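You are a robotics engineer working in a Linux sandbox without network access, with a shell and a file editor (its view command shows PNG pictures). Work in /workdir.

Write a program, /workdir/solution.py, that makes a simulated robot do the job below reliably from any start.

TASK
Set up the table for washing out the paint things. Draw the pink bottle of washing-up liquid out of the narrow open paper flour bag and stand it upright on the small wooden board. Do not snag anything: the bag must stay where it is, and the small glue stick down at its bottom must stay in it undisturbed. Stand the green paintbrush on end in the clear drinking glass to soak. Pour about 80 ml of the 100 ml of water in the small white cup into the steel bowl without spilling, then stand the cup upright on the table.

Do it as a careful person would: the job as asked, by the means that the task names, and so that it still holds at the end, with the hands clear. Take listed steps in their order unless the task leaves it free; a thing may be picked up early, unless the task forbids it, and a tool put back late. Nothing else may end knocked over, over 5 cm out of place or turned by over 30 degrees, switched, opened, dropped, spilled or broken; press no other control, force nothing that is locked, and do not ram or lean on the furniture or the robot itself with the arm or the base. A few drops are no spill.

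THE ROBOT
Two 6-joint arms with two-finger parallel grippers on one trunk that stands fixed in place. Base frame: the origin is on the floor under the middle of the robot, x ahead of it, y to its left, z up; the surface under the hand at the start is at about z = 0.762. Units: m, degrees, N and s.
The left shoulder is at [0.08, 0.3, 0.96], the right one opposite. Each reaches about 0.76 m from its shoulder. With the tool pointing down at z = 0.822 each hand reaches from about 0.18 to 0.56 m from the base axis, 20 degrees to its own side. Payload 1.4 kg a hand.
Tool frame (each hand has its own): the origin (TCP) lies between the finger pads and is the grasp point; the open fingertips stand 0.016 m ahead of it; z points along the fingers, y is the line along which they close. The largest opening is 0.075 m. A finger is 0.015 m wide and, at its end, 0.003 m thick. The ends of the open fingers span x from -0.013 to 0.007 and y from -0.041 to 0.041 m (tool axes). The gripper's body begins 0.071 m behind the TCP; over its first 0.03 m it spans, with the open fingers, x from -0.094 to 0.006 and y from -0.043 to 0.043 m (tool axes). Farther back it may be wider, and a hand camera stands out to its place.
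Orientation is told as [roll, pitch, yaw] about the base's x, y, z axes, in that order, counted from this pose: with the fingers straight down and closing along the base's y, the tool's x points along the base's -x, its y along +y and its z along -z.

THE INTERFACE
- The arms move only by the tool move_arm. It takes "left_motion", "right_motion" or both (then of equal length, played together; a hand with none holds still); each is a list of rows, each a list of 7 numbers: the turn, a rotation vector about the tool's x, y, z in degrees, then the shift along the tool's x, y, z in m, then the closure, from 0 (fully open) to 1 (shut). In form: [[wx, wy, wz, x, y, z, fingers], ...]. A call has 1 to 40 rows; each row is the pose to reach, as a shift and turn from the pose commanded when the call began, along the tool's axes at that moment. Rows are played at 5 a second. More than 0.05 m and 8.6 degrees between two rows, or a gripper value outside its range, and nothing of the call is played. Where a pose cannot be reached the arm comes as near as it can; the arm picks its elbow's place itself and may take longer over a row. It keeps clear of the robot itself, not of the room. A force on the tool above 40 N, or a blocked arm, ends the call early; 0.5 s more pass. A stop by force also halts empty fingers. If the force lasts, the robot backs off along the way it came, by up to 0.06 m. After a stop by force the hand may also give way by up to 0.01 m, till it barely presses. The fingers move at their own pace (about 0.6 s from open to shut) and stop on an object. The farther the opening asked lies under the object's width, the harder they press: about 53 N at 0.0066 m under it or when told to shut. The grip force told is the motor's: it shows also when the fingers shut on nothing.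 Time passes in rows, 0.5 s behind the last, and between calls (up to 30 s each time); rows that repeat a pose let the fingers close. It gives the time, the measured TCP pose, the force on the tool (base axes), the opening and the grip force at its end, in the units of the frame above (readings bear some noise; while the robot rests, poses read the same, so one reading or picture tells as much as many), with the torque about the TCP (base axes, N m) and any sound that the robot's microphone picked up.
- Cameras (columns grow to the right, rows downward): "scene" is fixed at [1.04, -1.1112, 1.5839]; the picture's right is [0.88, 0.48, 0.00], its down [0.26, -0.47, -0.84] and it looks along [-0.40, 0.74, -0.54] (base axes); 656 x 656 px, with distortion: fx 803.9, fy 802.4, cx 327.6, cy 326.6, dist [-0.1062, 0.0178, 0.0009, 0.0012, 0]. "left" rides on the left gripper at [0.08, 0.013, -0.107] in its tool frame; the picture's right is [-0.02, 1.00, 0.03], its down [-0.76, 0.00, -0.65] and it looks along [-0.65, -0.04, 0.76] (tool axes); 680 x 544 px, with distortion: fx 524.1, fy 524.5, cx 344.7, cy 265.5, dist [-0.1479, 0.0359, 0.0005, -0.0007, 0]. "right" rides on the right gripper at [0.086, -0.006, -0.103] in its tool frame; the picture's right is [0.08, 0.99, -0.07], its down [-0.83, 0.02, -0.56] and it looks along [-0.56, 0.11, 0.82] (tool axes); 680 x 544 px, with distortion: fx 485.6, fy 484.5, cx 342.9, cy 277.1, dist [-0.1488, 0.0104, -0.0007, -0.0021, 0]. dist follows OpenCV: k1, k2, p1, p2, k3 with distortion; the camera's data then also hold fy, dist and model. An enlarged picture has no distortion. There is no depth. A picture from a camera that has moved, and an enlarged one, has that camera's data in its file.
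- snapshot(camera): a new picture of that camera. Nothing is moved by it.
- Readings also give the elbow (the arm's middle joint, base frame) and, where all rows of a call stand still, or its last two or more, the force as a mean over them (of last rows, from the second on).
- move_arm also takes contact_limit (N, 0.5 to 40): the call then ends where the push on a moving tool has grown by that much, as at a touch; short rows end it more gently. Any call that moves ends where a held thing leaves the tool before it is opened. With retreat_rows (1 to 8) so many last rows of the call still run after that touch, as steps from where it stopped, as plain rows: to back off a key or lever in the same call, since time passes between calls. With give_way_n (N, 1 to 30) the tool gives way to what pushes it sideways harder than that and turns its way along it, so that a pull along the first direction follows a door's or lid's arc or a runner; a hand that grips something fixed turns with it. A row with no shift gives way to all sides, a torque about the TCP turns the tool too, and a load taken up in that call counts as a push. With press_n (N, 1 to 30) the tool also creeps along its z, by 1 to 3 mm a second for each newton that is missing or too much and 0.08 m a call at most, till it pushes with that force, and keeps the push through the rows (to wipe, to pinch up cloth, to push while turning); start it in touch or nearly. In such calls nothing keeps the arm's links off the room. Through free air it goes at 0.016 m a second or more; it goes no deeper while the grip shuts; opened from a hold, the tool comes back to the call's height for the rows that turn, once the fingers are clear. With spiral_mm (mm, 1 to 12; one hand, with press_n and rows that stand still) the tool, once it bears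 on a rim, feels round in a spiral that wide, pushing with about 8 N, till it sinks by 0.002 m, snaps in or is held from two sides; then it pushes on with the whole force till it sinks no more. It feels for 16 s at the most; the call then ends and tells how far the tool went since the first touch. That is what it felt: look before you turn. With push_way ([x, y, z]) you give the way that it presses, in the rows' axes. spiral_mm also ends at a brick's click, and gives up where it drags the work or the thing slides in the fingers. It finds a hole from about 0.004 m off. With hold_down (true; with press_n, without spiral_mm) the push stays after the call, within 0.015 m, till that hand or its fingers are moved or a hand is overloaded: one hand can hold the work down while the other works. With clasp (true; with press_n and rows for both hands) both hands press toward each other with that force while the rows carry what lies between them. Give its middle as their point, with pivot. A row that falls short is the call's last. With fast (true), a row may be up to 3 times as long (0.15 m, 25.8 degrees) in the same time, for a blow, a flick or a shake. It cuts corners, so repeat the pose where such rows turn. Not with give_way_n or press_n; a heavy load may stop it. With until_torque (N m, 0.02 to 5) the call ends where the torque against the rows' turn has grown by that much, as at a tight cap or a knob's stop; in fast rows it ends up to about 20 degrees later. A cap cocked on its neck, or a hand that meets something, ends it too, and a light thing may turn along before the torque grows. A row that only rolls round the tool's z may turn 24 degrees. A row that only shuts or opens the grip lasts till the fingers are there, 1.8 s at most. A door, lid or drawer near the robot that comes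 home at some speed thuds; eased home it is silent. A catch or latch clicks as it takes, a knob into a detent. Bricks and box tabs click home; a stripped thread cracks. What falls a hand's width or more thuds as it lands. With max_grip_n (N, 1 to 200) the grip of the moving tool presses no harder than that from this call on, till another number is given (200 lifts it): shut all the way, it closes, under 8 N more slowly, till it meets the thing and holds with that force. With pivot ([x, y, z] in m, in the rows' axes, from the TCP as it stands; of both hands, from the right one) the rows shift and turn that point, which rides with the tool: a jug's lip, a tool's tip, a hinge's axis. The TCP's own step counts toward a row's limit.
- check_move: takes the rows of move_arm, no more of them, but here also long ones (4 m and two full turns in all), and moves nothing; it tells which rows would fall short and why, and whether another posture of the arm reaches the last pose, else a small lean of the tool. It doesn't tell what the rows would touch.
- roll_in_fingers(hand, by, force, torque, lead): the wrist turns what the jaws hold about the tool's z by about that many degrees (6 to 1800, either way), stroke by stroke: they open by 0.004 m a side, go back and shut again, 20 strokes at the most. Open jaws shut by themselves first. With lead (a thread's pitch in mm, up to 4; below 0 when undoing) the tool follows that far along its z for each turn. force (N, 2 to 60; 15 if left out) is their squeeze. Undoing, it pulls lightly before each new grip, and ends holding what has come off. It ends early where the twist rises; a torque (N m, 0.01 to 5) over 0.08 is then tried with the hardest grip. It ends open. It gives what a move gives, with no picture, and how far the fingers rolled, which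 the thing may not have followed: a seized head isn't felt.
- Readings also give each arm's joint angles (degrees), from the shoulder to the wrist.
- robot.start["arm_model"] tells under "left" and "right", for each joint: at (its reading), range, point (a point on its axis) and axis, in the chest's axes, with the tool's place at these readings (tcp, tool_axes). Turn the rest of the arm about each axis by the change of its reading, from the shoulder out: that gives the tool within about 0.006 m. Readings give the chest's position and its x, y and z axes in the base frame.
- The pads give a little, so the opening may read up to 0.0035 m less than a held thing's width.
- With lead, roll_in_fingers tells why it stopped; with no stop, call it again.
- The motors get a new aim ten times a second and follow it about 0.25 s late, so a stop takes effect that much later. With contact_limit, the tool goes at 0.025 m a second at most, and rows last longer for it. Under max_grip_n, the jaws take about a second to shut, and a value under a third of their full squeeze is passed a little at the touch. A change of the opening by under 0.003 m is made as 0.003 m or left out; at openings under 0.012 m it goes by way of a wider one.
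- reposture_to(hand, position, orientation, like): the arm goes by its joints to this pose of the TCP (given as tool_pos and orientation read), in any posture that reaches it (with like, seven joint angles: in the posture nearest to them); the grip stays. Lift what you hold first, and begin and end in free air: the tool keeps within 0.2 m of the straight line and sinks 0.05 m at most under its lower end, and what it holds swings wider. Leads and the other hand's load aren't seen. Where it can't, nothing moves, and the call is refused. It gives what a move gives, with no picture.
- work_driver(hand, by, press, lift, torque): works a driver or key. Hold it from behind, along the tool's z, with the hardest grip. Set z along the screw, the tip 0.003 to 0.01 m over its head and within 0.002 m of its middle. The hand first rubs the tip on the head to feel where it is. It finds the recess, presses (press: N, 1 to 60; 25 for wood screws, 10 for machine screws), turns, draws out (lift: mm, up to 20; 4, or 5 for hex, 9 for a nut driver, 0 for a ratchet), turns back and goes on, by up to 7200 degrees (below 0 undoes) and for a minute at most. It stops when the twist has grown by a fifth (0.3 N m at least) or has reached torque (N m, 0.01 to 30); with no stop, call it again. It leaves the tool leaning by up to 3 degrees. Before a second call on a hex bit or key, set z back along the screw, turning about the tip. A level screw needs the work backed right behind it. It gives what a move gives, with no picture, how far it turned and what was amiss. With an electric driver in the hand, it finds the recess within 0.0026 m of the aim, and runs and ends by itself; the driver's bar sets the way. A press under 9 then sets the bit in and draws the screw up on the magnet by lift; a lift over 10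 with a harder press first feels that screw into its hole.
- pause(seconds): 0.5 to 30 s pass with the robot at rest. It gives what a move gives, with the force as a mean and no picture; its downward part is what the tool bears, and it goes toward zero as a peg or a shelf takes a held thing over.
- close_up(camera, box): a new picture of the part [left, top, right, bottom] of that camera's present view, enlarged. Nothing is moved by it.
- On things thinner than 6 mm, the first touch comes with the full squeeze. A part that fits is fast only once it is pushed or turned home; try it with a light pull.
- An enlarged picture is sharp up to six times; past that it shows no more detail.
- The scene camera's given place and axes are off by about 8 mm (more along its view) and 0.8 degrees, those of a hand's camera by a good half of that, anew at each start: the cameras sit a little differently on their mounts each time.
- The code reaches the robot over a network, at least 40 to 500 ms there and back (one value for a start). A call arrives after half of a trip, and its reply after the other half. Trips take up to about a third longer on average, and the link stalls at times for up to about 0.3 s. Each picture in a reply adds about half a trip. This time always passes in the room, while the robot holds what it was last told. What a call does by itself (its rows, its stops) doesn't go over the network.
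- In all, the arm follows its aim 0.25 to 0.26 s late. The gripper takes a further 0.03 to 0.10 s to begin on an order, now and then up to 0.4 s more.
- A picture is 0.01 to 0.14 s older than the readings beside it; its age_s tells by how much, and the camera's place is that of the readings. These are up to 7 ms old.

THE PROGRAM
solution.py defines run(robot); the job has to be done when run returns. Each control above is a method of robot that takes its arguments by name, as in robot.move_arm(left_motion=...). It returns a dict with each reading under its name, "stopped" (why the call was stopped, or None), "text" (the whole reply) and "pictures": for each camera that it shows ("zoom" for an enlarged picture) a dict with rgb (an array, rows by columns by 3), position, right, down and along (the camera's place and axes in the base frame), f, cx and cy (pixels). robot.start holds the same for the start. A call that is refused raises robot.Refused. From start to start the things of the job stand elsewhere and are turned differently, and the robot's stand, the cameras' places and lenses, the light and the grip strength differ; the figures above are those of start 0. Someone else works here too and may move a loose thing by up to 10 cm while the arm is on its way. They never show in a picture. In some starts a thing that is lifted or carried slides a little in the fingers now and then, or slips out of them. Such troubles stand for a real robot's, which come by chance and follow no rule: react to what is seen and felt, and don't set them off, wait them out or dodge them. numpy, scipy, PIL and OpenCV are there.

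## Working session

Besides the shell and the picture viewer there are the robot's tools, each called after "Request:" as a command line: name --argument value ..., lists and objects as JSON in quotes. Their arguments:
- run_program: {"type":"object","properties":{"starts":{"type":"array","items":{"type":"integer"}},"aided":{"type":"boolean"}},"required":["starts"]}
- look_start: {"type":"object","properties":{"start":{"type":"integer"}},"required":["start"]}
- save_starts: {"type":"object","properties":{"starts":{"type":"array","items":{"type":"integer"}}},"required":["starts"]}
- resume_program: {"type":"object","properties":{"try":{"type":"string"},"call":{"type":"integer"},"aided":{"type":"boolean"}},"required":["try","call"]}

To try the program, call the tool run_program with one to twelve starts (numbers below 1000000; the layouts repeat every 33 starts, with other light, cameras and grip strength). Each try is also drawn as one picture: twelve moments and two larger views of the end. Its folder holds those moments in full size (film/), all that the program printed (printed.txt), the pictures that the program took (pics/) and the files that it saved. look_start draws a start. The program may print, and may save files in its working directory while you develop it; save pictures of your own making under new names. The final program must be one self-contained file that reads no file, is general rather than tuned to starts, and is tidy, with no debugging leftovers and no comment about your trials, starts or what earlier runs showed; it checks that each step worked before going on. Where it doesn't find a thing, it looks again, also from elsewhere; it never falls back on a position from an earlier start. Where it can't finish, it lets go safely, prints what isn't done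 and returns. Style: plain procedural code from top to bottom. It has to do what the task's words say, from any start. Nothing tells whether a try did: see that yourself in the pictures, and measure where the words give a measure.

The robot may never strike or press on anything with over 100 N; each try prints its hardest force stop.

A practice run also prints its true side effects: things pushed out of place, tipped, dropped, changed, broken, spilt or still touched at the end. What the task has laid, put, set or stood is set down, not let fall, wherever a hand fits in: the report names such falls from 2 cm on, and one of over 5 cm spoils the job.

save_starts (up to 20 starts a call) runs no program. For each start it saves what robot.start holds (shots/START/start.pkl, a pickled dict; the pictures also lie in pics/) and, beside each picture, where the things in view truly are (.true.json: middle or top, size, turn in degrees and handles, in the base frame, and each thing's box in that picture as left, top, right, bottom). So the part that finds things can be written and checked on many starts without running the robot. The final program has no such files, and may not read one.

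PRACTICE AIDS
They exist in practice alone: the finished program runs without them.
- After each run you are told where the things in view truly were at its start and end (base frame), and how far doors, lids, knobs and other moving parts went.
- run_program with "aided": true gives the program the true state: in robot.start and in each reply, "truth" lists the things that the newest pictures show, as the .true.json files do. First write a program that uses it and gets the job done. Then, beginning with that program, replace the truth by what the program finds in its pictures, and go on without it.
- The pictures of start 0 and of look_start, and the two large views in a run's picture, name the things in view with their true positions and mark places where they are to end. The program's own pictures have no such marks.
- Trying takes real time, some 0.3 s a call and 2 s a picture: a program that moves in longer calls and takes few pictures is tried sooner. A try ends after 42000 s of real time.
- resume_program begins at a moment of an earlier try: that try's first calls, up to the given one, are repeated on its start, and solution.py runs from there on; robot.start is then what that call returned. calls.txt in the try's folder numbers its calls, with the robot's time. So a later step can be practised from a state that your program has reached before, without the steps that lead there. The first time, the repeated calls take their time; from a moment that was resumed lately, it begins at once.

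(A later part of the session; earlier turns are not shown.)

View /workdir/v/m.jpg

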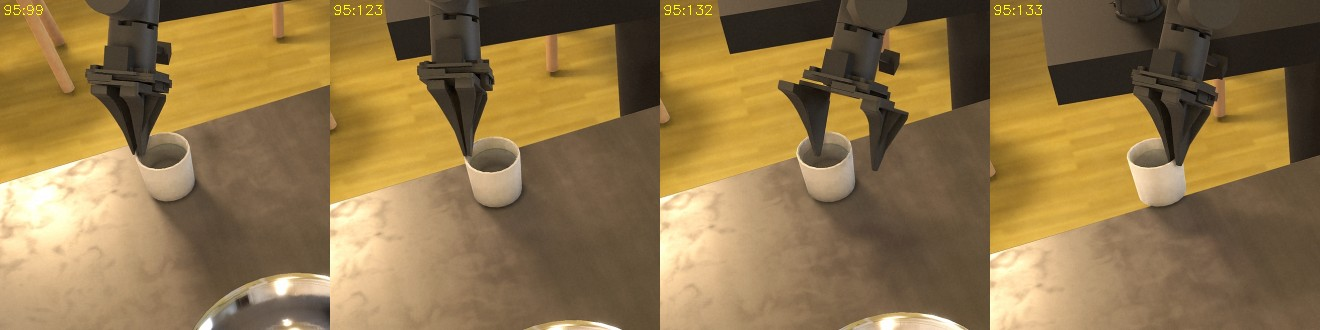

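```bash
cd /workdir && wc -l src/*.py dev/dbg.py && cat src/h_plan.py
```

```text
   179 src/a_geom.py
   281 src/b_vision.py
   209 src/c_know.py
   154 src/d_room.py
   152 src/e_look.py
   158 src/f_move.py
   139 src/g_find.py
   251 src/h_plan.py
   238 src/i_steps.py
   204 src/j_job.py
    54 dev/dbg.py
  2019 total


# ---------------------------------------------------------------- choosing how to do things

# A way to do something follows from a row of numbers between 0 and 1, its knobs; the best row is bred from random ones.
# A way is made of legs: the tool poses that an arm passes, what it carries there and what it is meant to come close to.
GRIP_WIDTH = {"bottle": 2 * COLLAR_RADIUS, "brush": 2 * BRUSH_RADIUS, "cup": 0.065}
OPENING = {"bottle": WIDEST_GAP, "brush": 0.04, "cup": WIDEST_GAP}
FULL_TILT = 69 * DEG
UNFIT = 50.0

# Points that the water may pass, in the axes of the cup's lip, for several tilts and speeds.
STREAM = np.array([xyz(speed * np.sqrt(fall / 4.9), 0, -fall) @ turn(1, tilt * DEG) for tilt in (28, 45, 70)
                   for speed in (0.0, 0.25) for fall in (0.005, 0.015, 0.03, 0.05, 0.08, 0.11)])


def between(knobs, low, high):
    return low + (high - low) * next(knobs)


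def lack(have, enough, least):
    """The cost of having less room than is enough; over UNFIT for less than the least."""
    share = np.maximum(enough - have, 0) / (enough - least)
    return 1.5 * share + (share > 1) * (UNFIT + 10 * share)


def leg(arm, tools, near=(), load=None, gap=WIDEST_GAP):
    return {"arm": arm, "tools": np.stack(tools, 1), "near": near, "load": load, "gap": GRIP_WIDTH[load[0]] if load else gap}


def backed_off(tools, by):
    return shifted(tools, -by * tools[..., :3, 2] + 0.2 * by * UP)


def facing(arm, knobs, frames, held):
    """The poses of a held thing, turned about the vertical so that the hand points more or less away from its shoulder."""
    wanted = heading(frames[..., :3, 3] - arm["shoulder"]) + between(knobs, -130, 130) * DEG
    return pose(turn(2, wanted - heading((frames @ inverse(held))[..., :3, 2])) @ frames[..., :3, :3], frames[..., :3, 3])


def in_bag(w):
    """Whether the bottle stands in the bag."""
    return "bag" in w["things"] and length((thing_pose(w, "bag") - thing_pose(w, "bottle"))[:2, 3]) < 0.045


def swivelled(held, angle):
    """A bottle's pose in the tool after the hand has pitched up: past what the pads' friction bears, it swings down."""
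    return pose(turn(1, np.maximum(angle - 7.5 * DEG, 0))) @ held


def taking_legs(w, arm, knobs, name, frames):
    """Ways to take a resting thing: their legs, their costs, and the thing's poses in the tool."""
    at = frames[..., :3, 3]
    aside = between(knobs, -100, 100) * DEG
    azimuth = heading(at - arm["shoulder"]) + aside
    rise, swivel = 0.04 * UP, 0.0
    if name == "bottle":
        pitch = between(knobs, -3, 40) * DEG
        grip = pose(pointing(azimuth, pitch), at + COLLAR_HEIGHT * UP)
        cost = 2 * abs(aside) + abs(pitch - 15 * DEG)
        if in_bag(w):
            swivel, strain = np.maximum(between(knobs, -15, 30), 0) * DEG, np.maximum(between(knobs, -0.5, 1), 0)[:, None]
            inward = unit((thing_pose(w, "bag")[:3, 3] - at) * [1, 1, 0])
            rise = (2 * BAG_HALF[2] + 0.02 - 0.014 * strain) * UP + (0.006 + 0.014 * strain) * inward
            rise += 0.004 * strain * unit(arm["shoulder"] - at)
            cost += 6 * swivel + strain[:, 0]
    elif name == "cup":
        pitch, height = between(knobs, 22, 70) * DEG, between(knobs, 0.027, 0.056)
        short = np.maximum(between(knobs, -0.006, 0.011), 0)
        grip = pose(turn(2, azimuth), at) @ pose(pointing(0, pitch), xyz(-short, 0, height))
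        cost = 0.3 * abs(aside) + abs(pitch - 35 * DEG) + 30 * abs(height - 0.038) + (short / 0.007) ** 2
    else:
        tilt, roll, along = between(knobs, -35, 35) * DEG, between(knobs, -25, 25) * DEG, between(knobs, -0.075, -0.03)
        axes = turn(0, roll) @ turn(2, np.pi * (aside > 0)) @ turn(1, tilt) @ turn(0, np.pi)
        tips = carried(pose(axes), [[x, y, 0.016] for x in (0.006, -0.01) for y in (-0.008, 0.008)])[..., 2].min(1)
        grip = frames @ pose(axes, xyz(along, 0, -BRUSH_RADIUS - tips))
        cost = abs(tilt) + 4 * abs(roll) + 15 * abs(along + 0.045)
    lifted = shifted(grip, rise) @ pose(turn(1, -swivel))
    held = swivelled(inverse(grip) @ frames, swivel)
    gap = 0.016 if name == "brush" else WIDEST_GAP
    return [leg(arm, [backed_off(grip, 0.075), grip], [name], gap=gap), leg(arm, [lifted], [name], (name, held))], cost, held


def sliding_legs(w, arm, knobs):
    """Ways to pinch the side wall of a cup that is all but out of reach, above the water, and slide the cup nearer."""
    frame = thing_pose(w, "cup")
    away = turn(2, heading(frame[:3, 3] - arm["shoulder"]))
    short, dip, pitch = between(knobs, 0.004, 0.032), between(knobs, 0.006, 0.011), between(knobs, 15, 45) * DEG
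    at = xyz(-short, np.sign(between(knobs, -1, 1)) * (0.0325 - 0.2 * short), CUP_HEIGHT + 0.005 + 0.016 * np.sin(pitch) - dip)
    grip = pose(away @ turn(2, between(knobs, -30, 30) * DEG), frame[:3, 3]) @ pose(pointing(0, pitch), at)
    pull = xyz(between(knobs, -0.1, -0.02), between(knobs, -0.06, 0.06), 0)
    there, held = shifted(grip, pull @ away.T), inverse(grip) @ frame
    legs = [leg(arm, [backed_off(shifted(grip, 0.035 * UP), 0.02), grip], ["cup"]),
            leg(arm, [(grip + there) / 2, there], ["cup"], ("cup", held)),
            leg(arm, [there, backed_off(shifted(there, 0.02 * UP), 0.05)], ["cup"])]
    cramped = np.maximum(0.065 - elbow_room(w, (there @ held)[:, :3, 3], "cup"), 0)
    return legs, 400 * (short - dip) + 30 * (pull[:, 0] + cramped) + 10 * abs(pull[:, 1]) + 7


def setting_legs(arm, name, held, frames, near=()):
    """The legs to set a held thing down at these poses."""
    down = frames @ inverse(held)
    return [leg(arm, [shifted(down, 0.04 * UP), down], [name, *near], (name, held)),
            leg(arm, [down, backed_off(down, 0.07)], [name], gap=OPENING[name])]


def board_legs(w, arm, knobs, held):
    off = xyz(between(knobs, -0.01, 0.01), between(knobs, -0.035, 0.035), 2 * BOARD_HALF[2])
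    frames = facing(arm, knobs, thing_pose(w, "board") @ pose(at=off), held)
    return setting_legs(arm, "bottle", held, frames, ["board"]), 20 * length(off[:, :2] * [2, 1])


def glass_legs(w, arm, knobs, held):
    """The brush goes straight down into the glass, bristles first, and is then leaned toward the rim, away from the hand."""
    tip = thing_pose(w, "glass")[:3, 3] + GLASS_FLOOR * UP
    upright = facing(arm, knobs, pose(turn(1, np.pi / 2), tip), held)[:, :3, :3]
    from_tip = pose(at=[-BRUSH_HALF, 0, 0]) @ inverse(held)
    down = pose(upright, tip + 0.004 * UP) @ from_tip
    lean, aside = between(knobs, 3, 14) * DEG, between(knobs, -np.pi, np.pi)
    toward = heading(down[:, :3, 2]) + aside
    leaning = pose(turn(2, toward) @ turn(1, lean) @ turn(2, -toward) @ upright, tip) @ from_tip
    legs = [leg(arm, [shifted(down, 0.11 * UP)], ["brush"], ("brush", held)),
            leg(arm, [down, leaning], ["brush"], gap=GRIP_WIDTH["brush"]),
            leg(arm, [leaning, backed_off(leaning, 0.09)], ["brush"])]
    return legs, 4 * (14 * DEG - lean) + 0.2 * abs(aside)


def pouring_legs(w, arm, knobs, held):
    """The cup comes in where the hand's camera sees it over the bowl's rim. It turns about a lip from which no water runs over the hand."""
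    bowl = thing_pose(w, "bowl")[:3, 3]
    away = turn(2, heading(bowl - arm["shoulder"]))
    aside = between(knobs, -85, 85) * DEG
    off = xyz(between(knobs, -0.075, 0.05), between(knobs, -0.05, 0.05), between(knobs, 0.06, 0.17))
    drop, back = between(knobs, -0.04, 0.08), np.maximum(between(knobs, -0.05, 0.1), 0)
    lip = held @ pose(turn(2, heading(inverse(held)[..., :3, 2]) + aside)) @ pose(at=[CUP_TOP, 0, CUP_HEIGHT])
    level = facing(arm, knobs, pose(at=bowl + off @ away.T), lip)
    tools = [shifted(level, xyz(-back * (share == 0), 0, (1 - share) * drop) @ away.T)
             @ pose(turn(1, share * FULL_TILT)) @ inverse(lip) for share in np.linspace(0, 1, 5)]
    rise = np.maximum(bowl[2] + BOWL_HEIGHT + 0.02 - (tools[0] @ arm["seat"])[:, 2, 3], 0.01)
    dry = gripper_distance(carried(lip, STREAM), GRIP_WIDTH["cup"]).min(-1)
    cost = (length(off[:, :2]) / 0.04) ** 2 + 16 * off[:, 2] + 8 * abs(drop) + 5 * back
    legs = [leg(arm, part, ["cup"], ("cup", held)) for part in ([shifted(tools[0], xyz(0, 0, rise))], tools)]
    return legs, cost + lack(dry - 0.02 * abs(aside) * (dry < 0.005), 0.014, 0.005)


def using_legs(w, arm, knobs, name, held):
    return {"bottle": board_legs, "brush": glass_legs, "cup": pouring_legs}[name](w, arm, knobs, held)


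def free_places(w, knobs, name, near):
    """Resting poses between a point and the other things, where there is sure to be table, and what each costs."""
    corners = np.array([thing_pose(w, other)[:3, 3] for other in w["things"] if other != name])
    shares = np.stack([next(knobs) ** 6 + 1e-9 for _ in corners], 1)
    places = near + next(knobs)[:, None] * (shares @ corners / shares.sum(1, keepdims=True) - near)
    places[:, 2] = table_height(w) + resting_height(w, name, places)
    cost = 3 * length((places - near)[:, :2]) + 30 * np.maximum(0.065 - elbow_room(w, places, name), 0)
    return pose(turn(2, between(knobs, -np.pi, np.pi)), places), cost


def rated(w, legs, cost):
    """Add to each way's cost for cramped postures, long moves and little room. It is over UNFIT where a way won't do."""
    postures = [joints_for(part["arm"], part["tools"]) for part in legs]
    whole = np.concatenate(postures, 1)
    moves = abs(np.diff(whole, axis=1)).max(2).sum(1) + abs(whole[:, 0] - legs[0]["arm"]["goal"]).max(1)
    rooms = np.concatenate([room_at(part["arm"], part["tools"]) for part in legs], 1)
    cost = cost + 0.2 * moves + 0.3 * abs(whole[..., 4] - np.pi / 2).max(1) ** 2
    cost += 3 * np.maximum(12 * DEG - rooms, 0).sum(1) + lack(rooms.min(1), 12 * DEG, 3 * DEG)
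    some = np.argsort(cost)[:len(cost) // 8]
    total = np.full(len(cost), np.inf)
    total[some] = cost[some]
    for part, q in zip(legs, postures):
        load = part["load"] and (part["load"][0], np.broadcast_to(part["load"][1], (len(q), 4, 4))[some, None])
        total[some] += lack(clearance(w, part["arm"], q[some], part["near"], load, part["gap"]).min(1), 0.02, 0.005)
    return total


def breed(w, make):
    """Breed a cheap way. make(knobs) gives the legs and costs of as many ways as there are rows of knobs."""
    dice, size = w["dice"], (600, 32)
    rows, parents, costs = dice.random((5000, 32)), np.zeros((0, 32)), np.zeros(0)
    for generation in range(40):
        parents, costs = np.vstack([parents, rows]), np.r_[costs, rated(w, *make(iter(rows.T)))]
        best = np.argsort(costs)[:max(200 // (generation + 1), 25)]
        parents, costs = parents[best], costs[best]
        if costs[-1] < 1.03 * costs[0]:
            break
        mother, father, stranger = dice.choice(parents, (3, size[0]))
        changes = dice.normal(size=size) * (dice.random(size) < 0.25) * 0.3 * 0.02 ** dice.random((size[0], 1))
        rows = np.clip(mother + changes + dice.random((size[0], 1)) ** 2 * (father - stranger), 0, 1)
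    legs = make(iter(parents[:1].T))[0]
    w["legs"] = [dict(part, arm=part["arm"]["name"]) for part in legs]  #DBG
    return {"arm": legs[0]["arm"], "cost": costs[0], "tools": [part["tools"][0] for part in legs]}


def best_way(w, make):
    """The best of several breeds, where the first only just does or fails."""
    ways = [breed(w, make)]
    while len(ways) < 4 and 6 < min(way["cost"] for way in ways) < 2.5 * UNFIT:
        ways.append(breed(w, make))
    return min(ways, key=lambda way: way["cost"])


def plan_taking(w, name):
    """The best way to take a thing and use it; or, where there is none, to move it first to where there is one."""
    def direct(arm, knobs, frames):
        legs, cost, held = taking_legs(w, arm, knobs, name, frames)
        more, more_cost = using_legs(w, arm, knobs, name, held)
        return legs + more, cost + more_cost

    def relayed(first, second, knobs):
        legs, cost, held = taking_legs(w, first, knobs, name, here)
        there, place_cost = free_places(w, knobs, name, here[:3, 3])
        more, more_cost = direct(second, knobs, there)
        there = there if name == "brush" else facing(first, knobs, there, held)
        return legs + setting_legs(first, name, held, there) + more, cost + place_cost + 2 * more_cost

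    here = thing_pose(w, name)
    arms = [arm for arm in free_arms(w, here[:3, 3]) if length((here[:3, 3] - arm["shoulder"])[:2]) < 0.8]
    plans = [dict(best_way(w, lambda knobs: direct(arm, knobs, here)), kind="direct") for arm in arms]
    if all(plan["cost"] > UNFIT for plan in plans):
        plans = [dict(best_way(w, lambda knobs: relayed(first, second, knobs)), kind="relay")
                 for first in arms for second in w["arms"].values()]
    if all(plan["cost"] > UNFIT for plan in plans) and name == "cup":
        plans = [dict(best_way(w, lambda knobs: sliding_legs(w, arm, knobs)), kind="slide") for arm in arms]
    if all(plan["cost"] > UNFIT for plan in plans):
        raise RuntimeError(f"no way was found to take and use the {name}")
    return min(plans, key=lambda plan: plan["cost"])


def plan_using(w, arm):
    """The best way to use what a hand holds, as it now sits in the fingers."""
    plan = best_way(w, lambda knobs: using_legs(w, arm, knobs, *load_of(w, arm)))
    if plan["cost"] > UNFIT:
        raise RuntimeError(f"the {load_of(w, arm)[0]} can't be brought to its place in this grip")
    return plan["tools"]


def plan_setting(w, arm, near):
    """The best way to set what a hand holds on the table near a point. A cup may touch down with its far edge first."""
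    def make(knobs):
        frames, cost = free_places(w, knobs, name, near)
        frames = frames if name == "brush" else facing(arm, knobs, frames, held)
        lean = np.maximum(between(knobs, -10, 14), 0) * DEG * (name == "cup")
        edge = pose(turn(2, heading(inverse(held)[:3, 2]))) @ pose(at=[CUP_FOOT, 0, 0])
        return setting_legs(arm, name, held, frames @ edge @ pose(turn(1, lean)) @ inverse(edge)), 5 * cost + 25 * lean

    name, held = load_of(w, arm)
    plan = best_way(w, make)
    if plan["cost"] > 3 * UNFIT:
        raise RuntimeError(f"there is no place to set the {name} down")
    return plan["tools"]
```

```bash
cd /workdir && cat src/i_steps.py
```

```text
# ---------------------------------------------------------------- taking and setting down

GOES_TO = {"bottle": "board", "brush": "glass", "cup": "bowl"}
WEIGHT = {"bottle": 4.6, "brush": 0.15, "cup": 1.95}
BALANCE_HEIGHT = {"bottle": 0.09, "brush": 0.0, "cup": 0.027}


def moved_with(w, tools, name, before):
    """Tool poses that were planned for a thing at an earlier pose, made to fit its present one."""
    now = thing_pose(w, name)
    return now @ inverse(before) @ tools if name == "brush" else shifted(tools, (now - before)[:3, 3])


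def has_moved(w, name, before):
    change = difference(before, thing_pose(w, name))
    return length(change[:3]) > 0.015 or (name in ("brush", "board") and abs(change[5]) > 8 * DEG)


def look_closely(w, arm, name, like):
    if aim_camera(w, arm, name, middle_of(w, name), like, 0.22 + SHAPES[name][2]) and name in sight_all(w, arm["name"]):
        return
    locate(w, name, arm)


def reach_for(w, name):
    """Bring an open hand around a thing, looking again at each stage. Gives the plan for it."""
    for _ in range(5):
        review(w)
        for needed in [GOES_TO[name]] + ["bag"] * (name == "bottle") + [name]:
            locate(w, needed)
        for arm in w["arms"].values():
            park(w, arm)
        plan, before = plan_taking(w, name), thing_pose(w, name)
        arm, (ready, grip) = plan["arm"], plan["tools"][0]
        doubt_stretch(w, arm)
        log("plan", name, arm["name"], plan["cost"], plan["kind"], joints_for(arm, grip) / DEG)  #DBG
        for seen in [GOES_TO[name]] * (plan["kind"] == "direct") + [name]:
            look_closely(w, arm, seen, (PARKED + joints_for(arm, ready)) / 2)
        if has_moved(w, name, before):
            log("  MOVED", name, 1000 * difference(before, thing_pose(w, name))[:3])  #DBG
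            continue
        travel(w, arm, joints_for(arm, moved_with(w, ready, name, before)))
        stretched = joints_for(arm, grip)[2] < 55 * DEG
        for short in ((0.47, 0.24, 0.1, 0.0, None) if stretched else (0.47, 0.0, None)):
            locate(w, name, arm)
            if has_moved(w, name, before):
                log("  MOVED", name, short, 1000 * difference(before, thing_pose(w, name))[:3])  #DBG
                go_straight(w, arm, ready, 0.4)
                set_fingers(w, arm, WIDEST_GAP)
                break
            if short is None:
                return dict(plan, tools=[moved_with(w, tools, name, before) for tools in plan["tools"]])
            if short == 0 and name == "brush":
                set_fingers(w, arm, OPENING[name])
            stage = nudged(grip, (short + 0.16 * (name == "brush")) * difference(grip, ready))
            go_straight(w, arm, moved_with(w, stage, name, before), 0.4)
            settle(w, arm, 0.001)
    raise RuntimeError(f"the {name} doesn't stay in its place")


def between_the_pads(name, held):
    """A thing's pose in the tool after the pads have centred it and lined it up."""
    axis = held[:3, 0 if name == "brush" else 2]
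    held = pose(from_vector(np.cross(axis, unit(axis * [1, 0, 1])))) @ held
    return shifted(held, [0, -held[1, 3], 0])


def close_on(w, arm, name, grip):
    """Shut the fingers on a thing, gently and then firmly, and take up its weight."""
    go_straight(w, arm, shifted(grip, -0.003 * (name == "brush") * UP), 0.2)
    log_state(w, arm, name, "at grip")  #DBG
    set_fingers(w, arm, 0.0, 25)
    set_fingers(w, arm, 0.0)
    if abs(arm["gap"] - GRIP_WIDTH[name]) > 0.007:
        raise RuntimeError(f"the fingers missed the {name}")
    held = between_the_pads(name, inverse(tool_of(arm)) @ thing_pose(w, name))
    note_held(w, arm, name, held, [0.003, 0.0007, 0.003, DEG, 3 * DEG, DEG])
    arm["hook"] = carried(held, [BALANCE_HEIGHT[name] * UP])[0]
    go_straight(w, arm, shifted(grip, 0.003 * UP), weight=WEIGHT[name])


def bear_load(w, arm):
    """Judge the load's weight by how far the arm hangs under its goal, and make up for it."""
    blur = friction(arm, arm["q"], arm["weight"])
    yields = levers(arm, arm["q"], arm["hook"]) / STIFFNESS / blur
    extra = yields @ ((arm["q"] - arm["goal"]) / blur) / (yields @ yields + 1)
    log("  extra weight", extra)  #DBG
    follow(w, arm, arm["goal"], weight=arm["weight"] + np.clip(extra, -1, 1))
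    settle(w, arm, 0.002)


def draw_out(w, arm, grip, lifted):
    """Draw the bottle up in short stages, easing toward the bag's middle once it is past the glue stick."""
    held, change = load_of(w, arm)[1], difference(grip, lifted)
    for share in np.linspace(0.2, 1, 5):
        late = max(share - 0.4, 0) / 0.6
        hanging = swivelled(held, late * length(change[3:]))
        arm["hook"] = carried(hanging, [BALANCE_HEIGHT["bottle"] * UP])[0]
        go_straight(w, arm, nudged(grip, change * [late, late, share, late, late, late]), 0.25)
        log_state(w, arm, "bottle", "draw")  #DBG
        settle(w, arm, 0.003, 1)
        if arm["read"][2] < 58 * DEG:
            note_held(w, arm, "bottle", hanging, [0.002, 0.0007, 0.002, DEG, DEG, DEG])
            look_at(w, "scene", "bottle")
    note_held(w, arm, "bottle", hanging, [0.003, 0.0007, 0.003, DEG, DEG, DEG])


def lift(w, arm, name, grip, lifted):
    go_straight(w, arm, shifted(grip, 0.015 * UP), 0.2)
    if name != "brush":
        bear_load(w, arm)
    if name == "bottle":
        draw_out(w, arm, grip, lifted)
    else:
        go_straight(w, arm, lifted, 0.3)
        log_state(w, arm, name, "lifted")  #DBG


def is_holding(arm, name):
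    return arm["closure"] == 1 and arm["gap"] > 0.5 * GRIP_WIDTH[name]


def check_grip(w, arm):
    """Measure anew how the thing sits in the fingers, for it may have slid."""
    name, held = load_of(w, arm)
    if not is_holding(arm, name):
        raise RuntimeError(f"the {name} has slipped out of the fingers")
    note_held(w, arm, name, held, [0.006, 0.0007, 0.006, 0.5 * DEG, (1 if name == "bottle" else 8) * DEG, 0.5 * DEG])
    for camera in (arm["name"], "scene", other_arm(w, arm)["name"]):
        look_at(w, camera, name)
    arm["hook"] = carried(load_of(w, arm)[1], [BALANCE_HEIGHT[name] * UP])[0]
    log_state(w, arm, name, "grip change %s" % (w["x"][w["things"][name]["slot"]] / np.repeat([1e-3, DEG], 3))[[0, 2, 4]])  #DBG


def put(w, arm, down, away):
    """Hand the load's weight over to what is just under it, open the fingers and draw the hand back."""
    name = load_of(w, arm)[0]
    go_straight(w, arm, shifted(down, -0.002 * UP), 0.1)
    follow(w, arm, arm["goal"], weight=0.0)
    log_state(w, arm, name, "down")  #DBG
    note_standing(w, name, thing_pose(w, name), STANDING * [0.15, 0.15, 1, 1, 1, 0.3])
    set_fingers(w, arm, OPENING[name])
    settle(w, arm, 0.003, 1)
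    go_straight(w, arm, away, 0.4)
    if OPENING[name] < WIDEST_GAP:
        set_fingers(w, arm, WIDEST_GAP)


def set_down(w, arm, tools):
    (above, down), (_, away) = tools
    travel(w, arm, joints_for(arm, above), 0.5)
    go_straight(w, arm, shifted(down, 0.012 * UP), 0.3)
    settle(w, arm, 0.002)
    put(w, arm, down, away)


def slide_cup(w, arm, grip, there, away):
    """Close gently on the cup's wall, draw the cup over the table and let it go."""
    for lower in (0.0, 0.003, 0.006):
        if lower:
            set_fingers(w, arm, 0.06)
            go_straight(w, arm, shifted(grip, -lower * UP), 0.2)
            settle(w, arm)
        held = inverse(tool_of(arm)) @ thing_pose(w, "cup")
        log_state(w, arm, "cup", "at wall")  #DBG
        for gap in (0.024, 0.018, 0.012, 0.0):
            set_fingers(w, arm, gap, 15)
        if arm["gap"] > 0.001:
            break
    else:
        raise RuntimeError("the fingers missed the cup's wall")
    go_straight(w, arm, shifted(there, -lower * UP), 0.12)
    note_standing(w, "cup", tool_of(arm) @ held, STANDING * [0.25, 0.25, 1, 1, 1, 1])
    log_state(w, arm, "cup", "slid")  #DBG
    set_fingers(w, arm, 0.05)
    go_straight(w, arm, away, 0.3)
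    set_fingers(w, arm, WIDEST_GAP)


def take(w, name):
    """Get a thing into a hand that can use it, by way of another place on the table if need be."""
    for _ in range(4):
        plan = reach_for(w, name)
        arm, (_, grip), lifted, *further = plan["arm"], *plan["tools"]
        if plan["kind"] == "slide":
            slide_cup(w, arm, grip, *further[0])
            continue
        close_on(w, arm, name, grip)
        lift(w, arm, name, grip, lifted[0])
        check_grip(w, arm)
        if plan["kind"] == "direct":
            return arm
        set_down(w, arm, further[:2])
    raise RuntimeError(f"the {name} could not be taken in a grip that will do")


def bring(w, name):
    """Take a thing and carry it over its goal, making sure of both there. Gives the arm and the tool poses that follow."""
    arm, goal = take(w, name), GOES_TO[name]
    for _ in range(4):
        park(w, other_arm(w, arm))
        review(w)
        tools, before, held = plan_using(w, arm), thing_pose(w, goal), load_of(w, arm)[1]
        travel(w, arm, joints_for(arm, tools[0][0]), 0.8 if name == "brush" else 0.5)
        settle(w, arm, 0.003)
        locate(w, goal, arm)
        check_grip(w, arm)
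        slide = held @ inverse(load_of(w, arm)[1])
        tools = [moved_with(w, part, goal, before) @ slide for part in tools]
        slid = length(difference(np.eye(4), slide) * [1, 1, 1, 0.1, 0.1, 0.1]) > 0.008
        if room_at(arm, np.concatenate(tools)).min() > 0 and not slid and not has_moved(w, goal, before):
            return arm, tools
        log("  AGAIN", slid, goal, 1000 * difference(before, thing_pose(w, goal))[:3])  #DBG
    raise RuntimeError(f"the {name} could not be brought over the {goal}")


def recover(w, arm):
    """After trouble: back off, set down what is still held, let go and withdraw."""
    load = load_of(w, arm)
    if load and not is_holding(arm, load[0]):
        del w["things"][load[0]]
        load, arm["came_from"] = None, None
        follow(w, arm, arm["goal"], weight=0.0)
    if arm["came_from"] is not None:
        behind = arm["came_from"][:length(arm["came_from"] - arm["q"]).argmin() + 1][::-1]
        follow(w, arm, behind[length((tool_at(arm, behind) - tool_of(arm))[:, :3, 3]) < 0.06], 0.4)
    if load:
        check_grip(w, arm)
        set_down(w, arm, plan_setting(w, arm, thing_pose(w, load[0])[:3, 3]))
    elif arm["closure"] > 0 or clearance(w, arm, arm["q"]) < 0.015:
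        set_fingers(w, arm, arm["gap"] + 0.015)
        go_straight(w, arm, backed_off(tool_of(arm), 0.07), 0.4)
        set_fingers(w, arm, WIDEST_GAP)
    park(w, arm)
    if arm.pop("was_stopped", False):
        arm["order"], arm["goal"] = orders_for(arm, arm["q"], arm["way"], 0.0), arm["q"]
```

```bash
cd /workdir && cat src/j_job.py; cat build.sh; cat lg
```

```text
# ---------------------------------------------------------------- the bottle and the brush

def bottle_onto_board(w):
    def on_board():
        locate(w, "board")
        locate(w, "bottle")
        return (abs(inverse(thing_pose(w, "board")) @ thing_pose(w, "bottle"))[:2, 3] < BOARD_HALF[:2] - 0.025).all()

    if not on_board():
        arm, tools = bring(w, "bottle")
        set_down(w, arm, tools)
        park(w, arm)
        if not on_board():
            raise RuntimeError("the bottle isn't standing well on the board")


def brush_in_glass(w):
    """Whether the brush is seen standing in the glass, with its bristles on the floor and its handle against the rim."""
    locate(w, "glass")
    dice, foot = w["dice"], thing_pose(w, "glass")[:3, 3]
    tips = foot + GLASS_FLOOR * UP + turn(2, dice.uniform(0, 2 * np.pi, 6000))[..., 0] * 0.024 * dice.random((6000, 1)) ** 0.5
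    rims = foot + GLASS_HEIGHT * UP + turn(2, dice.uniform(0, 2 * np.pi, 6000))[..., 0] * (GLASS_TOP - 0.01)
    axes = turn(2, heading(tips - rims)) @ turn(1, np.arcsin(unit(rims - tips)[:, 2]))
    frames = pose(axes, tips) @ pose(at=[-BRUSH_HALF, 0, 0])
    cameras = ["scene"] * bool(visible(w, "scene", carried(frames[:40], [[-0.06, 0, 0]])[:, 0], "brush").mean() > 0.7)
    for arm in free_arms(w, foot):
        if len(cameras) < 2 and aim_camera(w, arm, "brush", foot + 0.13 * UP, distance=0.4):
            sight_all(w, arm["name"])
            cameras.append(arm["name"])
    pictures = [take_picture(w, camera, foot + 0.12 * UP, 0.14) for camera in cameras]
    scores = np.zeros(len(frames))
    for picture in pictures:
        views = inverse(camera_pose(w, picture, w["x"])) @ frames
        blur = 0.002 * picture["f"] / length(views[0, :3, 3])
        scores += np.maximum(outline_scores(picture, "brush", views, slopes(picture["rgb"].astype(np.float32), blur)), 0)
    before = dict(w["things"])
    note_leaning(w, "brush", frames[scores.argmax()])
    if "there" in [sight(w, picture, "brush") for picture in pictures]:
        return True
    w["things"] = before
    return False


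def brush_into_glass(w):
    if "brush" not in w["things"] and brush_in_glass(w):
        return
    arm, ((above,), (down, leaning), (_, away)) = bring(w, "brush")
    go_straight(w, arm, above, 0.4)
    settle(w, arm, 0.002)
    go_straight(w, arm, shifted(down, 0.01 * UP), 0.3)
    settle(w, arm, 0.002)
    go_straight(w, arm, np.array([down, leaning]), 0.2)
    log_state(w, arm, "brush", "leaning")  #DBG
    note_leaning(w, "brush", thing_pose(w, "brush"))
    arm["weight"] = 0.0
    set_fingers(w, arm, 0.022)
    set_fingers(w, arm, WIDEST_GAP)
    go_straight(w, arm, away, 0.3)
    park(w, arm)
    if not brush_in_glass(w):
        del w["things"]["brush"]
        raise RuntimeError("the brush isn't seen standing in the glass")


# ---------------------------------------------------------------- the water

FILLED, TO_POUR = 100.0, 80.0


def inner_radius(z):
    return np.interp(z, [0, CUP_HEIGHT], [CUP_FOOT, CUP_TOP]) - CUP_WALL


def millilitres(height, tilt=0.0):
    """What the cup holds at a tilt when the water stands this high on the low side of its wall."""
    z = np.linspace(CUP_FLOOR, CUP_HEIGHT, 551)
    radius = inner_radius(z)
    dry = np.clip((inner_radius(height) - (height - z) / np.tan(tilt + 1e-6)) / radius, -1, 1)
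    return 1e6 * (CUP_HEIGHT - CUP_FLOOR) * np.mean(radius ** 2 * (np.arccos(dry) - dry * np.sqrt(1 - dry ** 2)))


def water_line(picture, frame):
    """The height under which the cup's far wall looks less red, given the cup's pose in the camera's axes; or None."""
    eye, z = inverse(frame)[:3, 3], np.arange(CUP_FLOOR, CUP_HEIGHT - 0.002, 0.00025)[:, None]
    around = heading(-eye) + np.linspace(-0.8, 0.8, 100)
    wall = xyz(inner_radius(z) * np.cos(around), inner_radius(z) * np.sin(around), z)
    at_rim = wall + (eye - wall) * ((CUP_HEIGHT - z) / (eye[2] - z))[..., None]
    shown = (length(at_rim[..., :2]) < inner_radius(CUP_HEIGHT) - 0.002)[:-6]
    redness = np.log(5 + sample(picture["rgb"].astype(np.float32), pixels(picture, carried(frame, wall)))) @ [2, -1, -1]
    steps = ((redness[6:] - redness[:-6]) * shown).sum(1) / (shown.sum(1) + 10)
    steps -= np.median(steps)
    log("  water step", float(steps.max()), float(1000 * z[steps.argmax() + 3, 0]), "ml", millilitres(z[steps.argmax() + 3, 0]))  #DBG
    return z[steps.argmax() + 3, 0] if steps.max() > 0.08 else None


def water_in_cup(w):
    """Look into the resting cup and read the water line on its far wall. Gives millilitres, or None if no line shows."""
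    locate(w, "cup")
    for arm in free_arms(w, middle_of(w, "cup")):
        if aim_camera(w, arm, "cup", middle_of(w, "cup"), distance=0.25, steep=True):
            picture = picture_of(w, arm["name"], "cup", thing_pose(w, "cup"), 0.02)
            log("  level picture", len(_LOG) - 1)  #DBG
            fit = fit_in(w, picture, "cup", thing_pose(w, "cup"), 0.02)
            if is_good(fit):
                line = water_line(picture, fit["pose"])
                return line and millilitres(line)
    return None


def tilt_cup(w, arm, cups, start, end, pace, weight=None):
    """Move the held cup from one tilt to another, along its poses at even steps from upright to the full tilt."""
    at = np.linspace(start, end, 7)[1:] / FULL_TILT * (len(cups) - 1)
    k = np.minimum(at.astype(int), len(cups) - 2)
    way = nudged(cups[k], (at - k)[:, None] * difference(cups[k], cups[k + 1]))
    go_straight(w, arm, way @ inverse(load_of(w, arm)[1]), pace, weight, strict=False)


def pour(w, arm, tools, keep):
    """Tilt the cup slowly till it can hold no more than what is to be kept, wait for the flow to end, and right it."""
    tilts = np.linspace(FULL_TILT, 40 * DEG, 33)
    last = np.interp(keep, [millilitres(CUP_HEIGHT, tilt) for tilt in tilts], tilts)
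    cups, bowl, tilt = tools @ load_of(w, arm)[1], thing_pose(w, "bowl"), 18 * DEG
    log_pour(w, arm, cups)  #DBG
    tilt_cup(w, arm, cups, 0, tilt, 0.25)
    try:
        for further, lighter in ((40 * DEG, 0.2), (last - 7 * DEG, 0.4), (last, 0.2), (last, 0.0)):
            settle(w, arm, 0.003)
            locate(w, "bowl", arm)
            if has_moved(w, "bowl", bowl):
                raise RuntimeError("the bowl has been moved")
            check_grip(w, arm)
            tilt_cup(w, arm, cups, tilt, further, 0.13, arm["weight"] - lighter)
            tilt = further
        settle(w, arm, 0.001)
        w["robot"].pause(seconds=3)
        w["water_left"] = keep
        log_state(w, arm, "cup", "poured %.1f" % (last / DEG))  #DBG
    finally:
        if is_holding(arm, "cup"):
            tilt_cup(w, arm, cups, tilt, 0, 0.4)


def pour_water(w):
    water = water_in_cup(w)
    keep = w.setdefault("water_to_keep", (water if water and abs(water - FILLED) < 25 else FILLED) - TO_POUR)
    if (water or w["water_left"]) > keep + 12:
        home = thing_pose(w, "cup")[:3, 3]
        arm, ((above,), tools) = bring(w, "cup")
        go_straight(w, arm, tools[0], 0.3)
        pour(w, arm, tools, keep)
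        go_straight(w, arm, shifted(tool_at(arm, arm["goal"]), (above - tools[0])[:3, 3]), 0.4, strict=False)
        check_grip(w, arm)
        review(w)
        set_down(w, arm, plan_setting(w, arm, home))
        water = water_in_cup(w)
        if water is not None and water > keep + 12:
            raise RuntimeError(f"{water:.0f} ml are still in the cup")


# ---------------------------------------------------------------- the job

STEPS = (("bottle", bottle_onto_board, "standing the bottle on the board"),
         ("brush", brush_into_glass, "standing the brush in the glass"),
         ("cup", pour_water, "pouring the water into the bowl"))


def attempt(w, action, *arguments):
    """Do something and say whether it went through; if not, print why."""
    try:
        action(w, *arguments)
        return True
    except (RuntimeError, w["robot"].Refused) as trouble:
        print(f"Trouble: {trouble}.")
        log("TROUBLE", action.__name__, trouble)  #DBG
        return False


def raise_hands(w):
    for arm in w["arms"].values():
        go_straight(w, arm, shifted(tool_of(arm), 0.1 * UP))
        park(w, arm)


def run(robot):
    w = new_world(robot)
    log_start(w)  #DBG
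    attempt(w, raise_hands)
    for name, step, _ in STEPS:
        for _ in range(7):
            if len(w["things"]) < len(THINGS):
                attempt(w, survey)
                log_things(w)  #DBG
            log("==", step.__name__)  #DBG
            done = attempt(w, step)
            for arm in w["arms"].values():
                if not attempt(w, recover, arm):
                    attempt(w, recover, arm)
            if done:
                w["finished"].append(name)
                break
    for name, _, words in STEPS:
        print(f"{'Done' if name in w['finished'] else 'NOT done'}: {words}.")
cd /workdir; cat src/*.py dev/dbg.py $@ > solution.py; python3 -m py_compile solution.py && wc -l solution.py
#!/bin/bash
# lg 8_18 [t0 t1] [all]
r=${1%_*};s=${1#*_};f=/workdir/runs/$(printf %03d $r)_start$s/log.txt
if [ -n "$4" ]; then cat $f; else grep -v '     \. ' $f; fi | awk -v a=${2:-0} -v b=${3:-9999} '($1+0>=a && $1+0<=b) || ($1+0==0 && a==0)' | sed 's/  */ /g' | cut -c1-190
```

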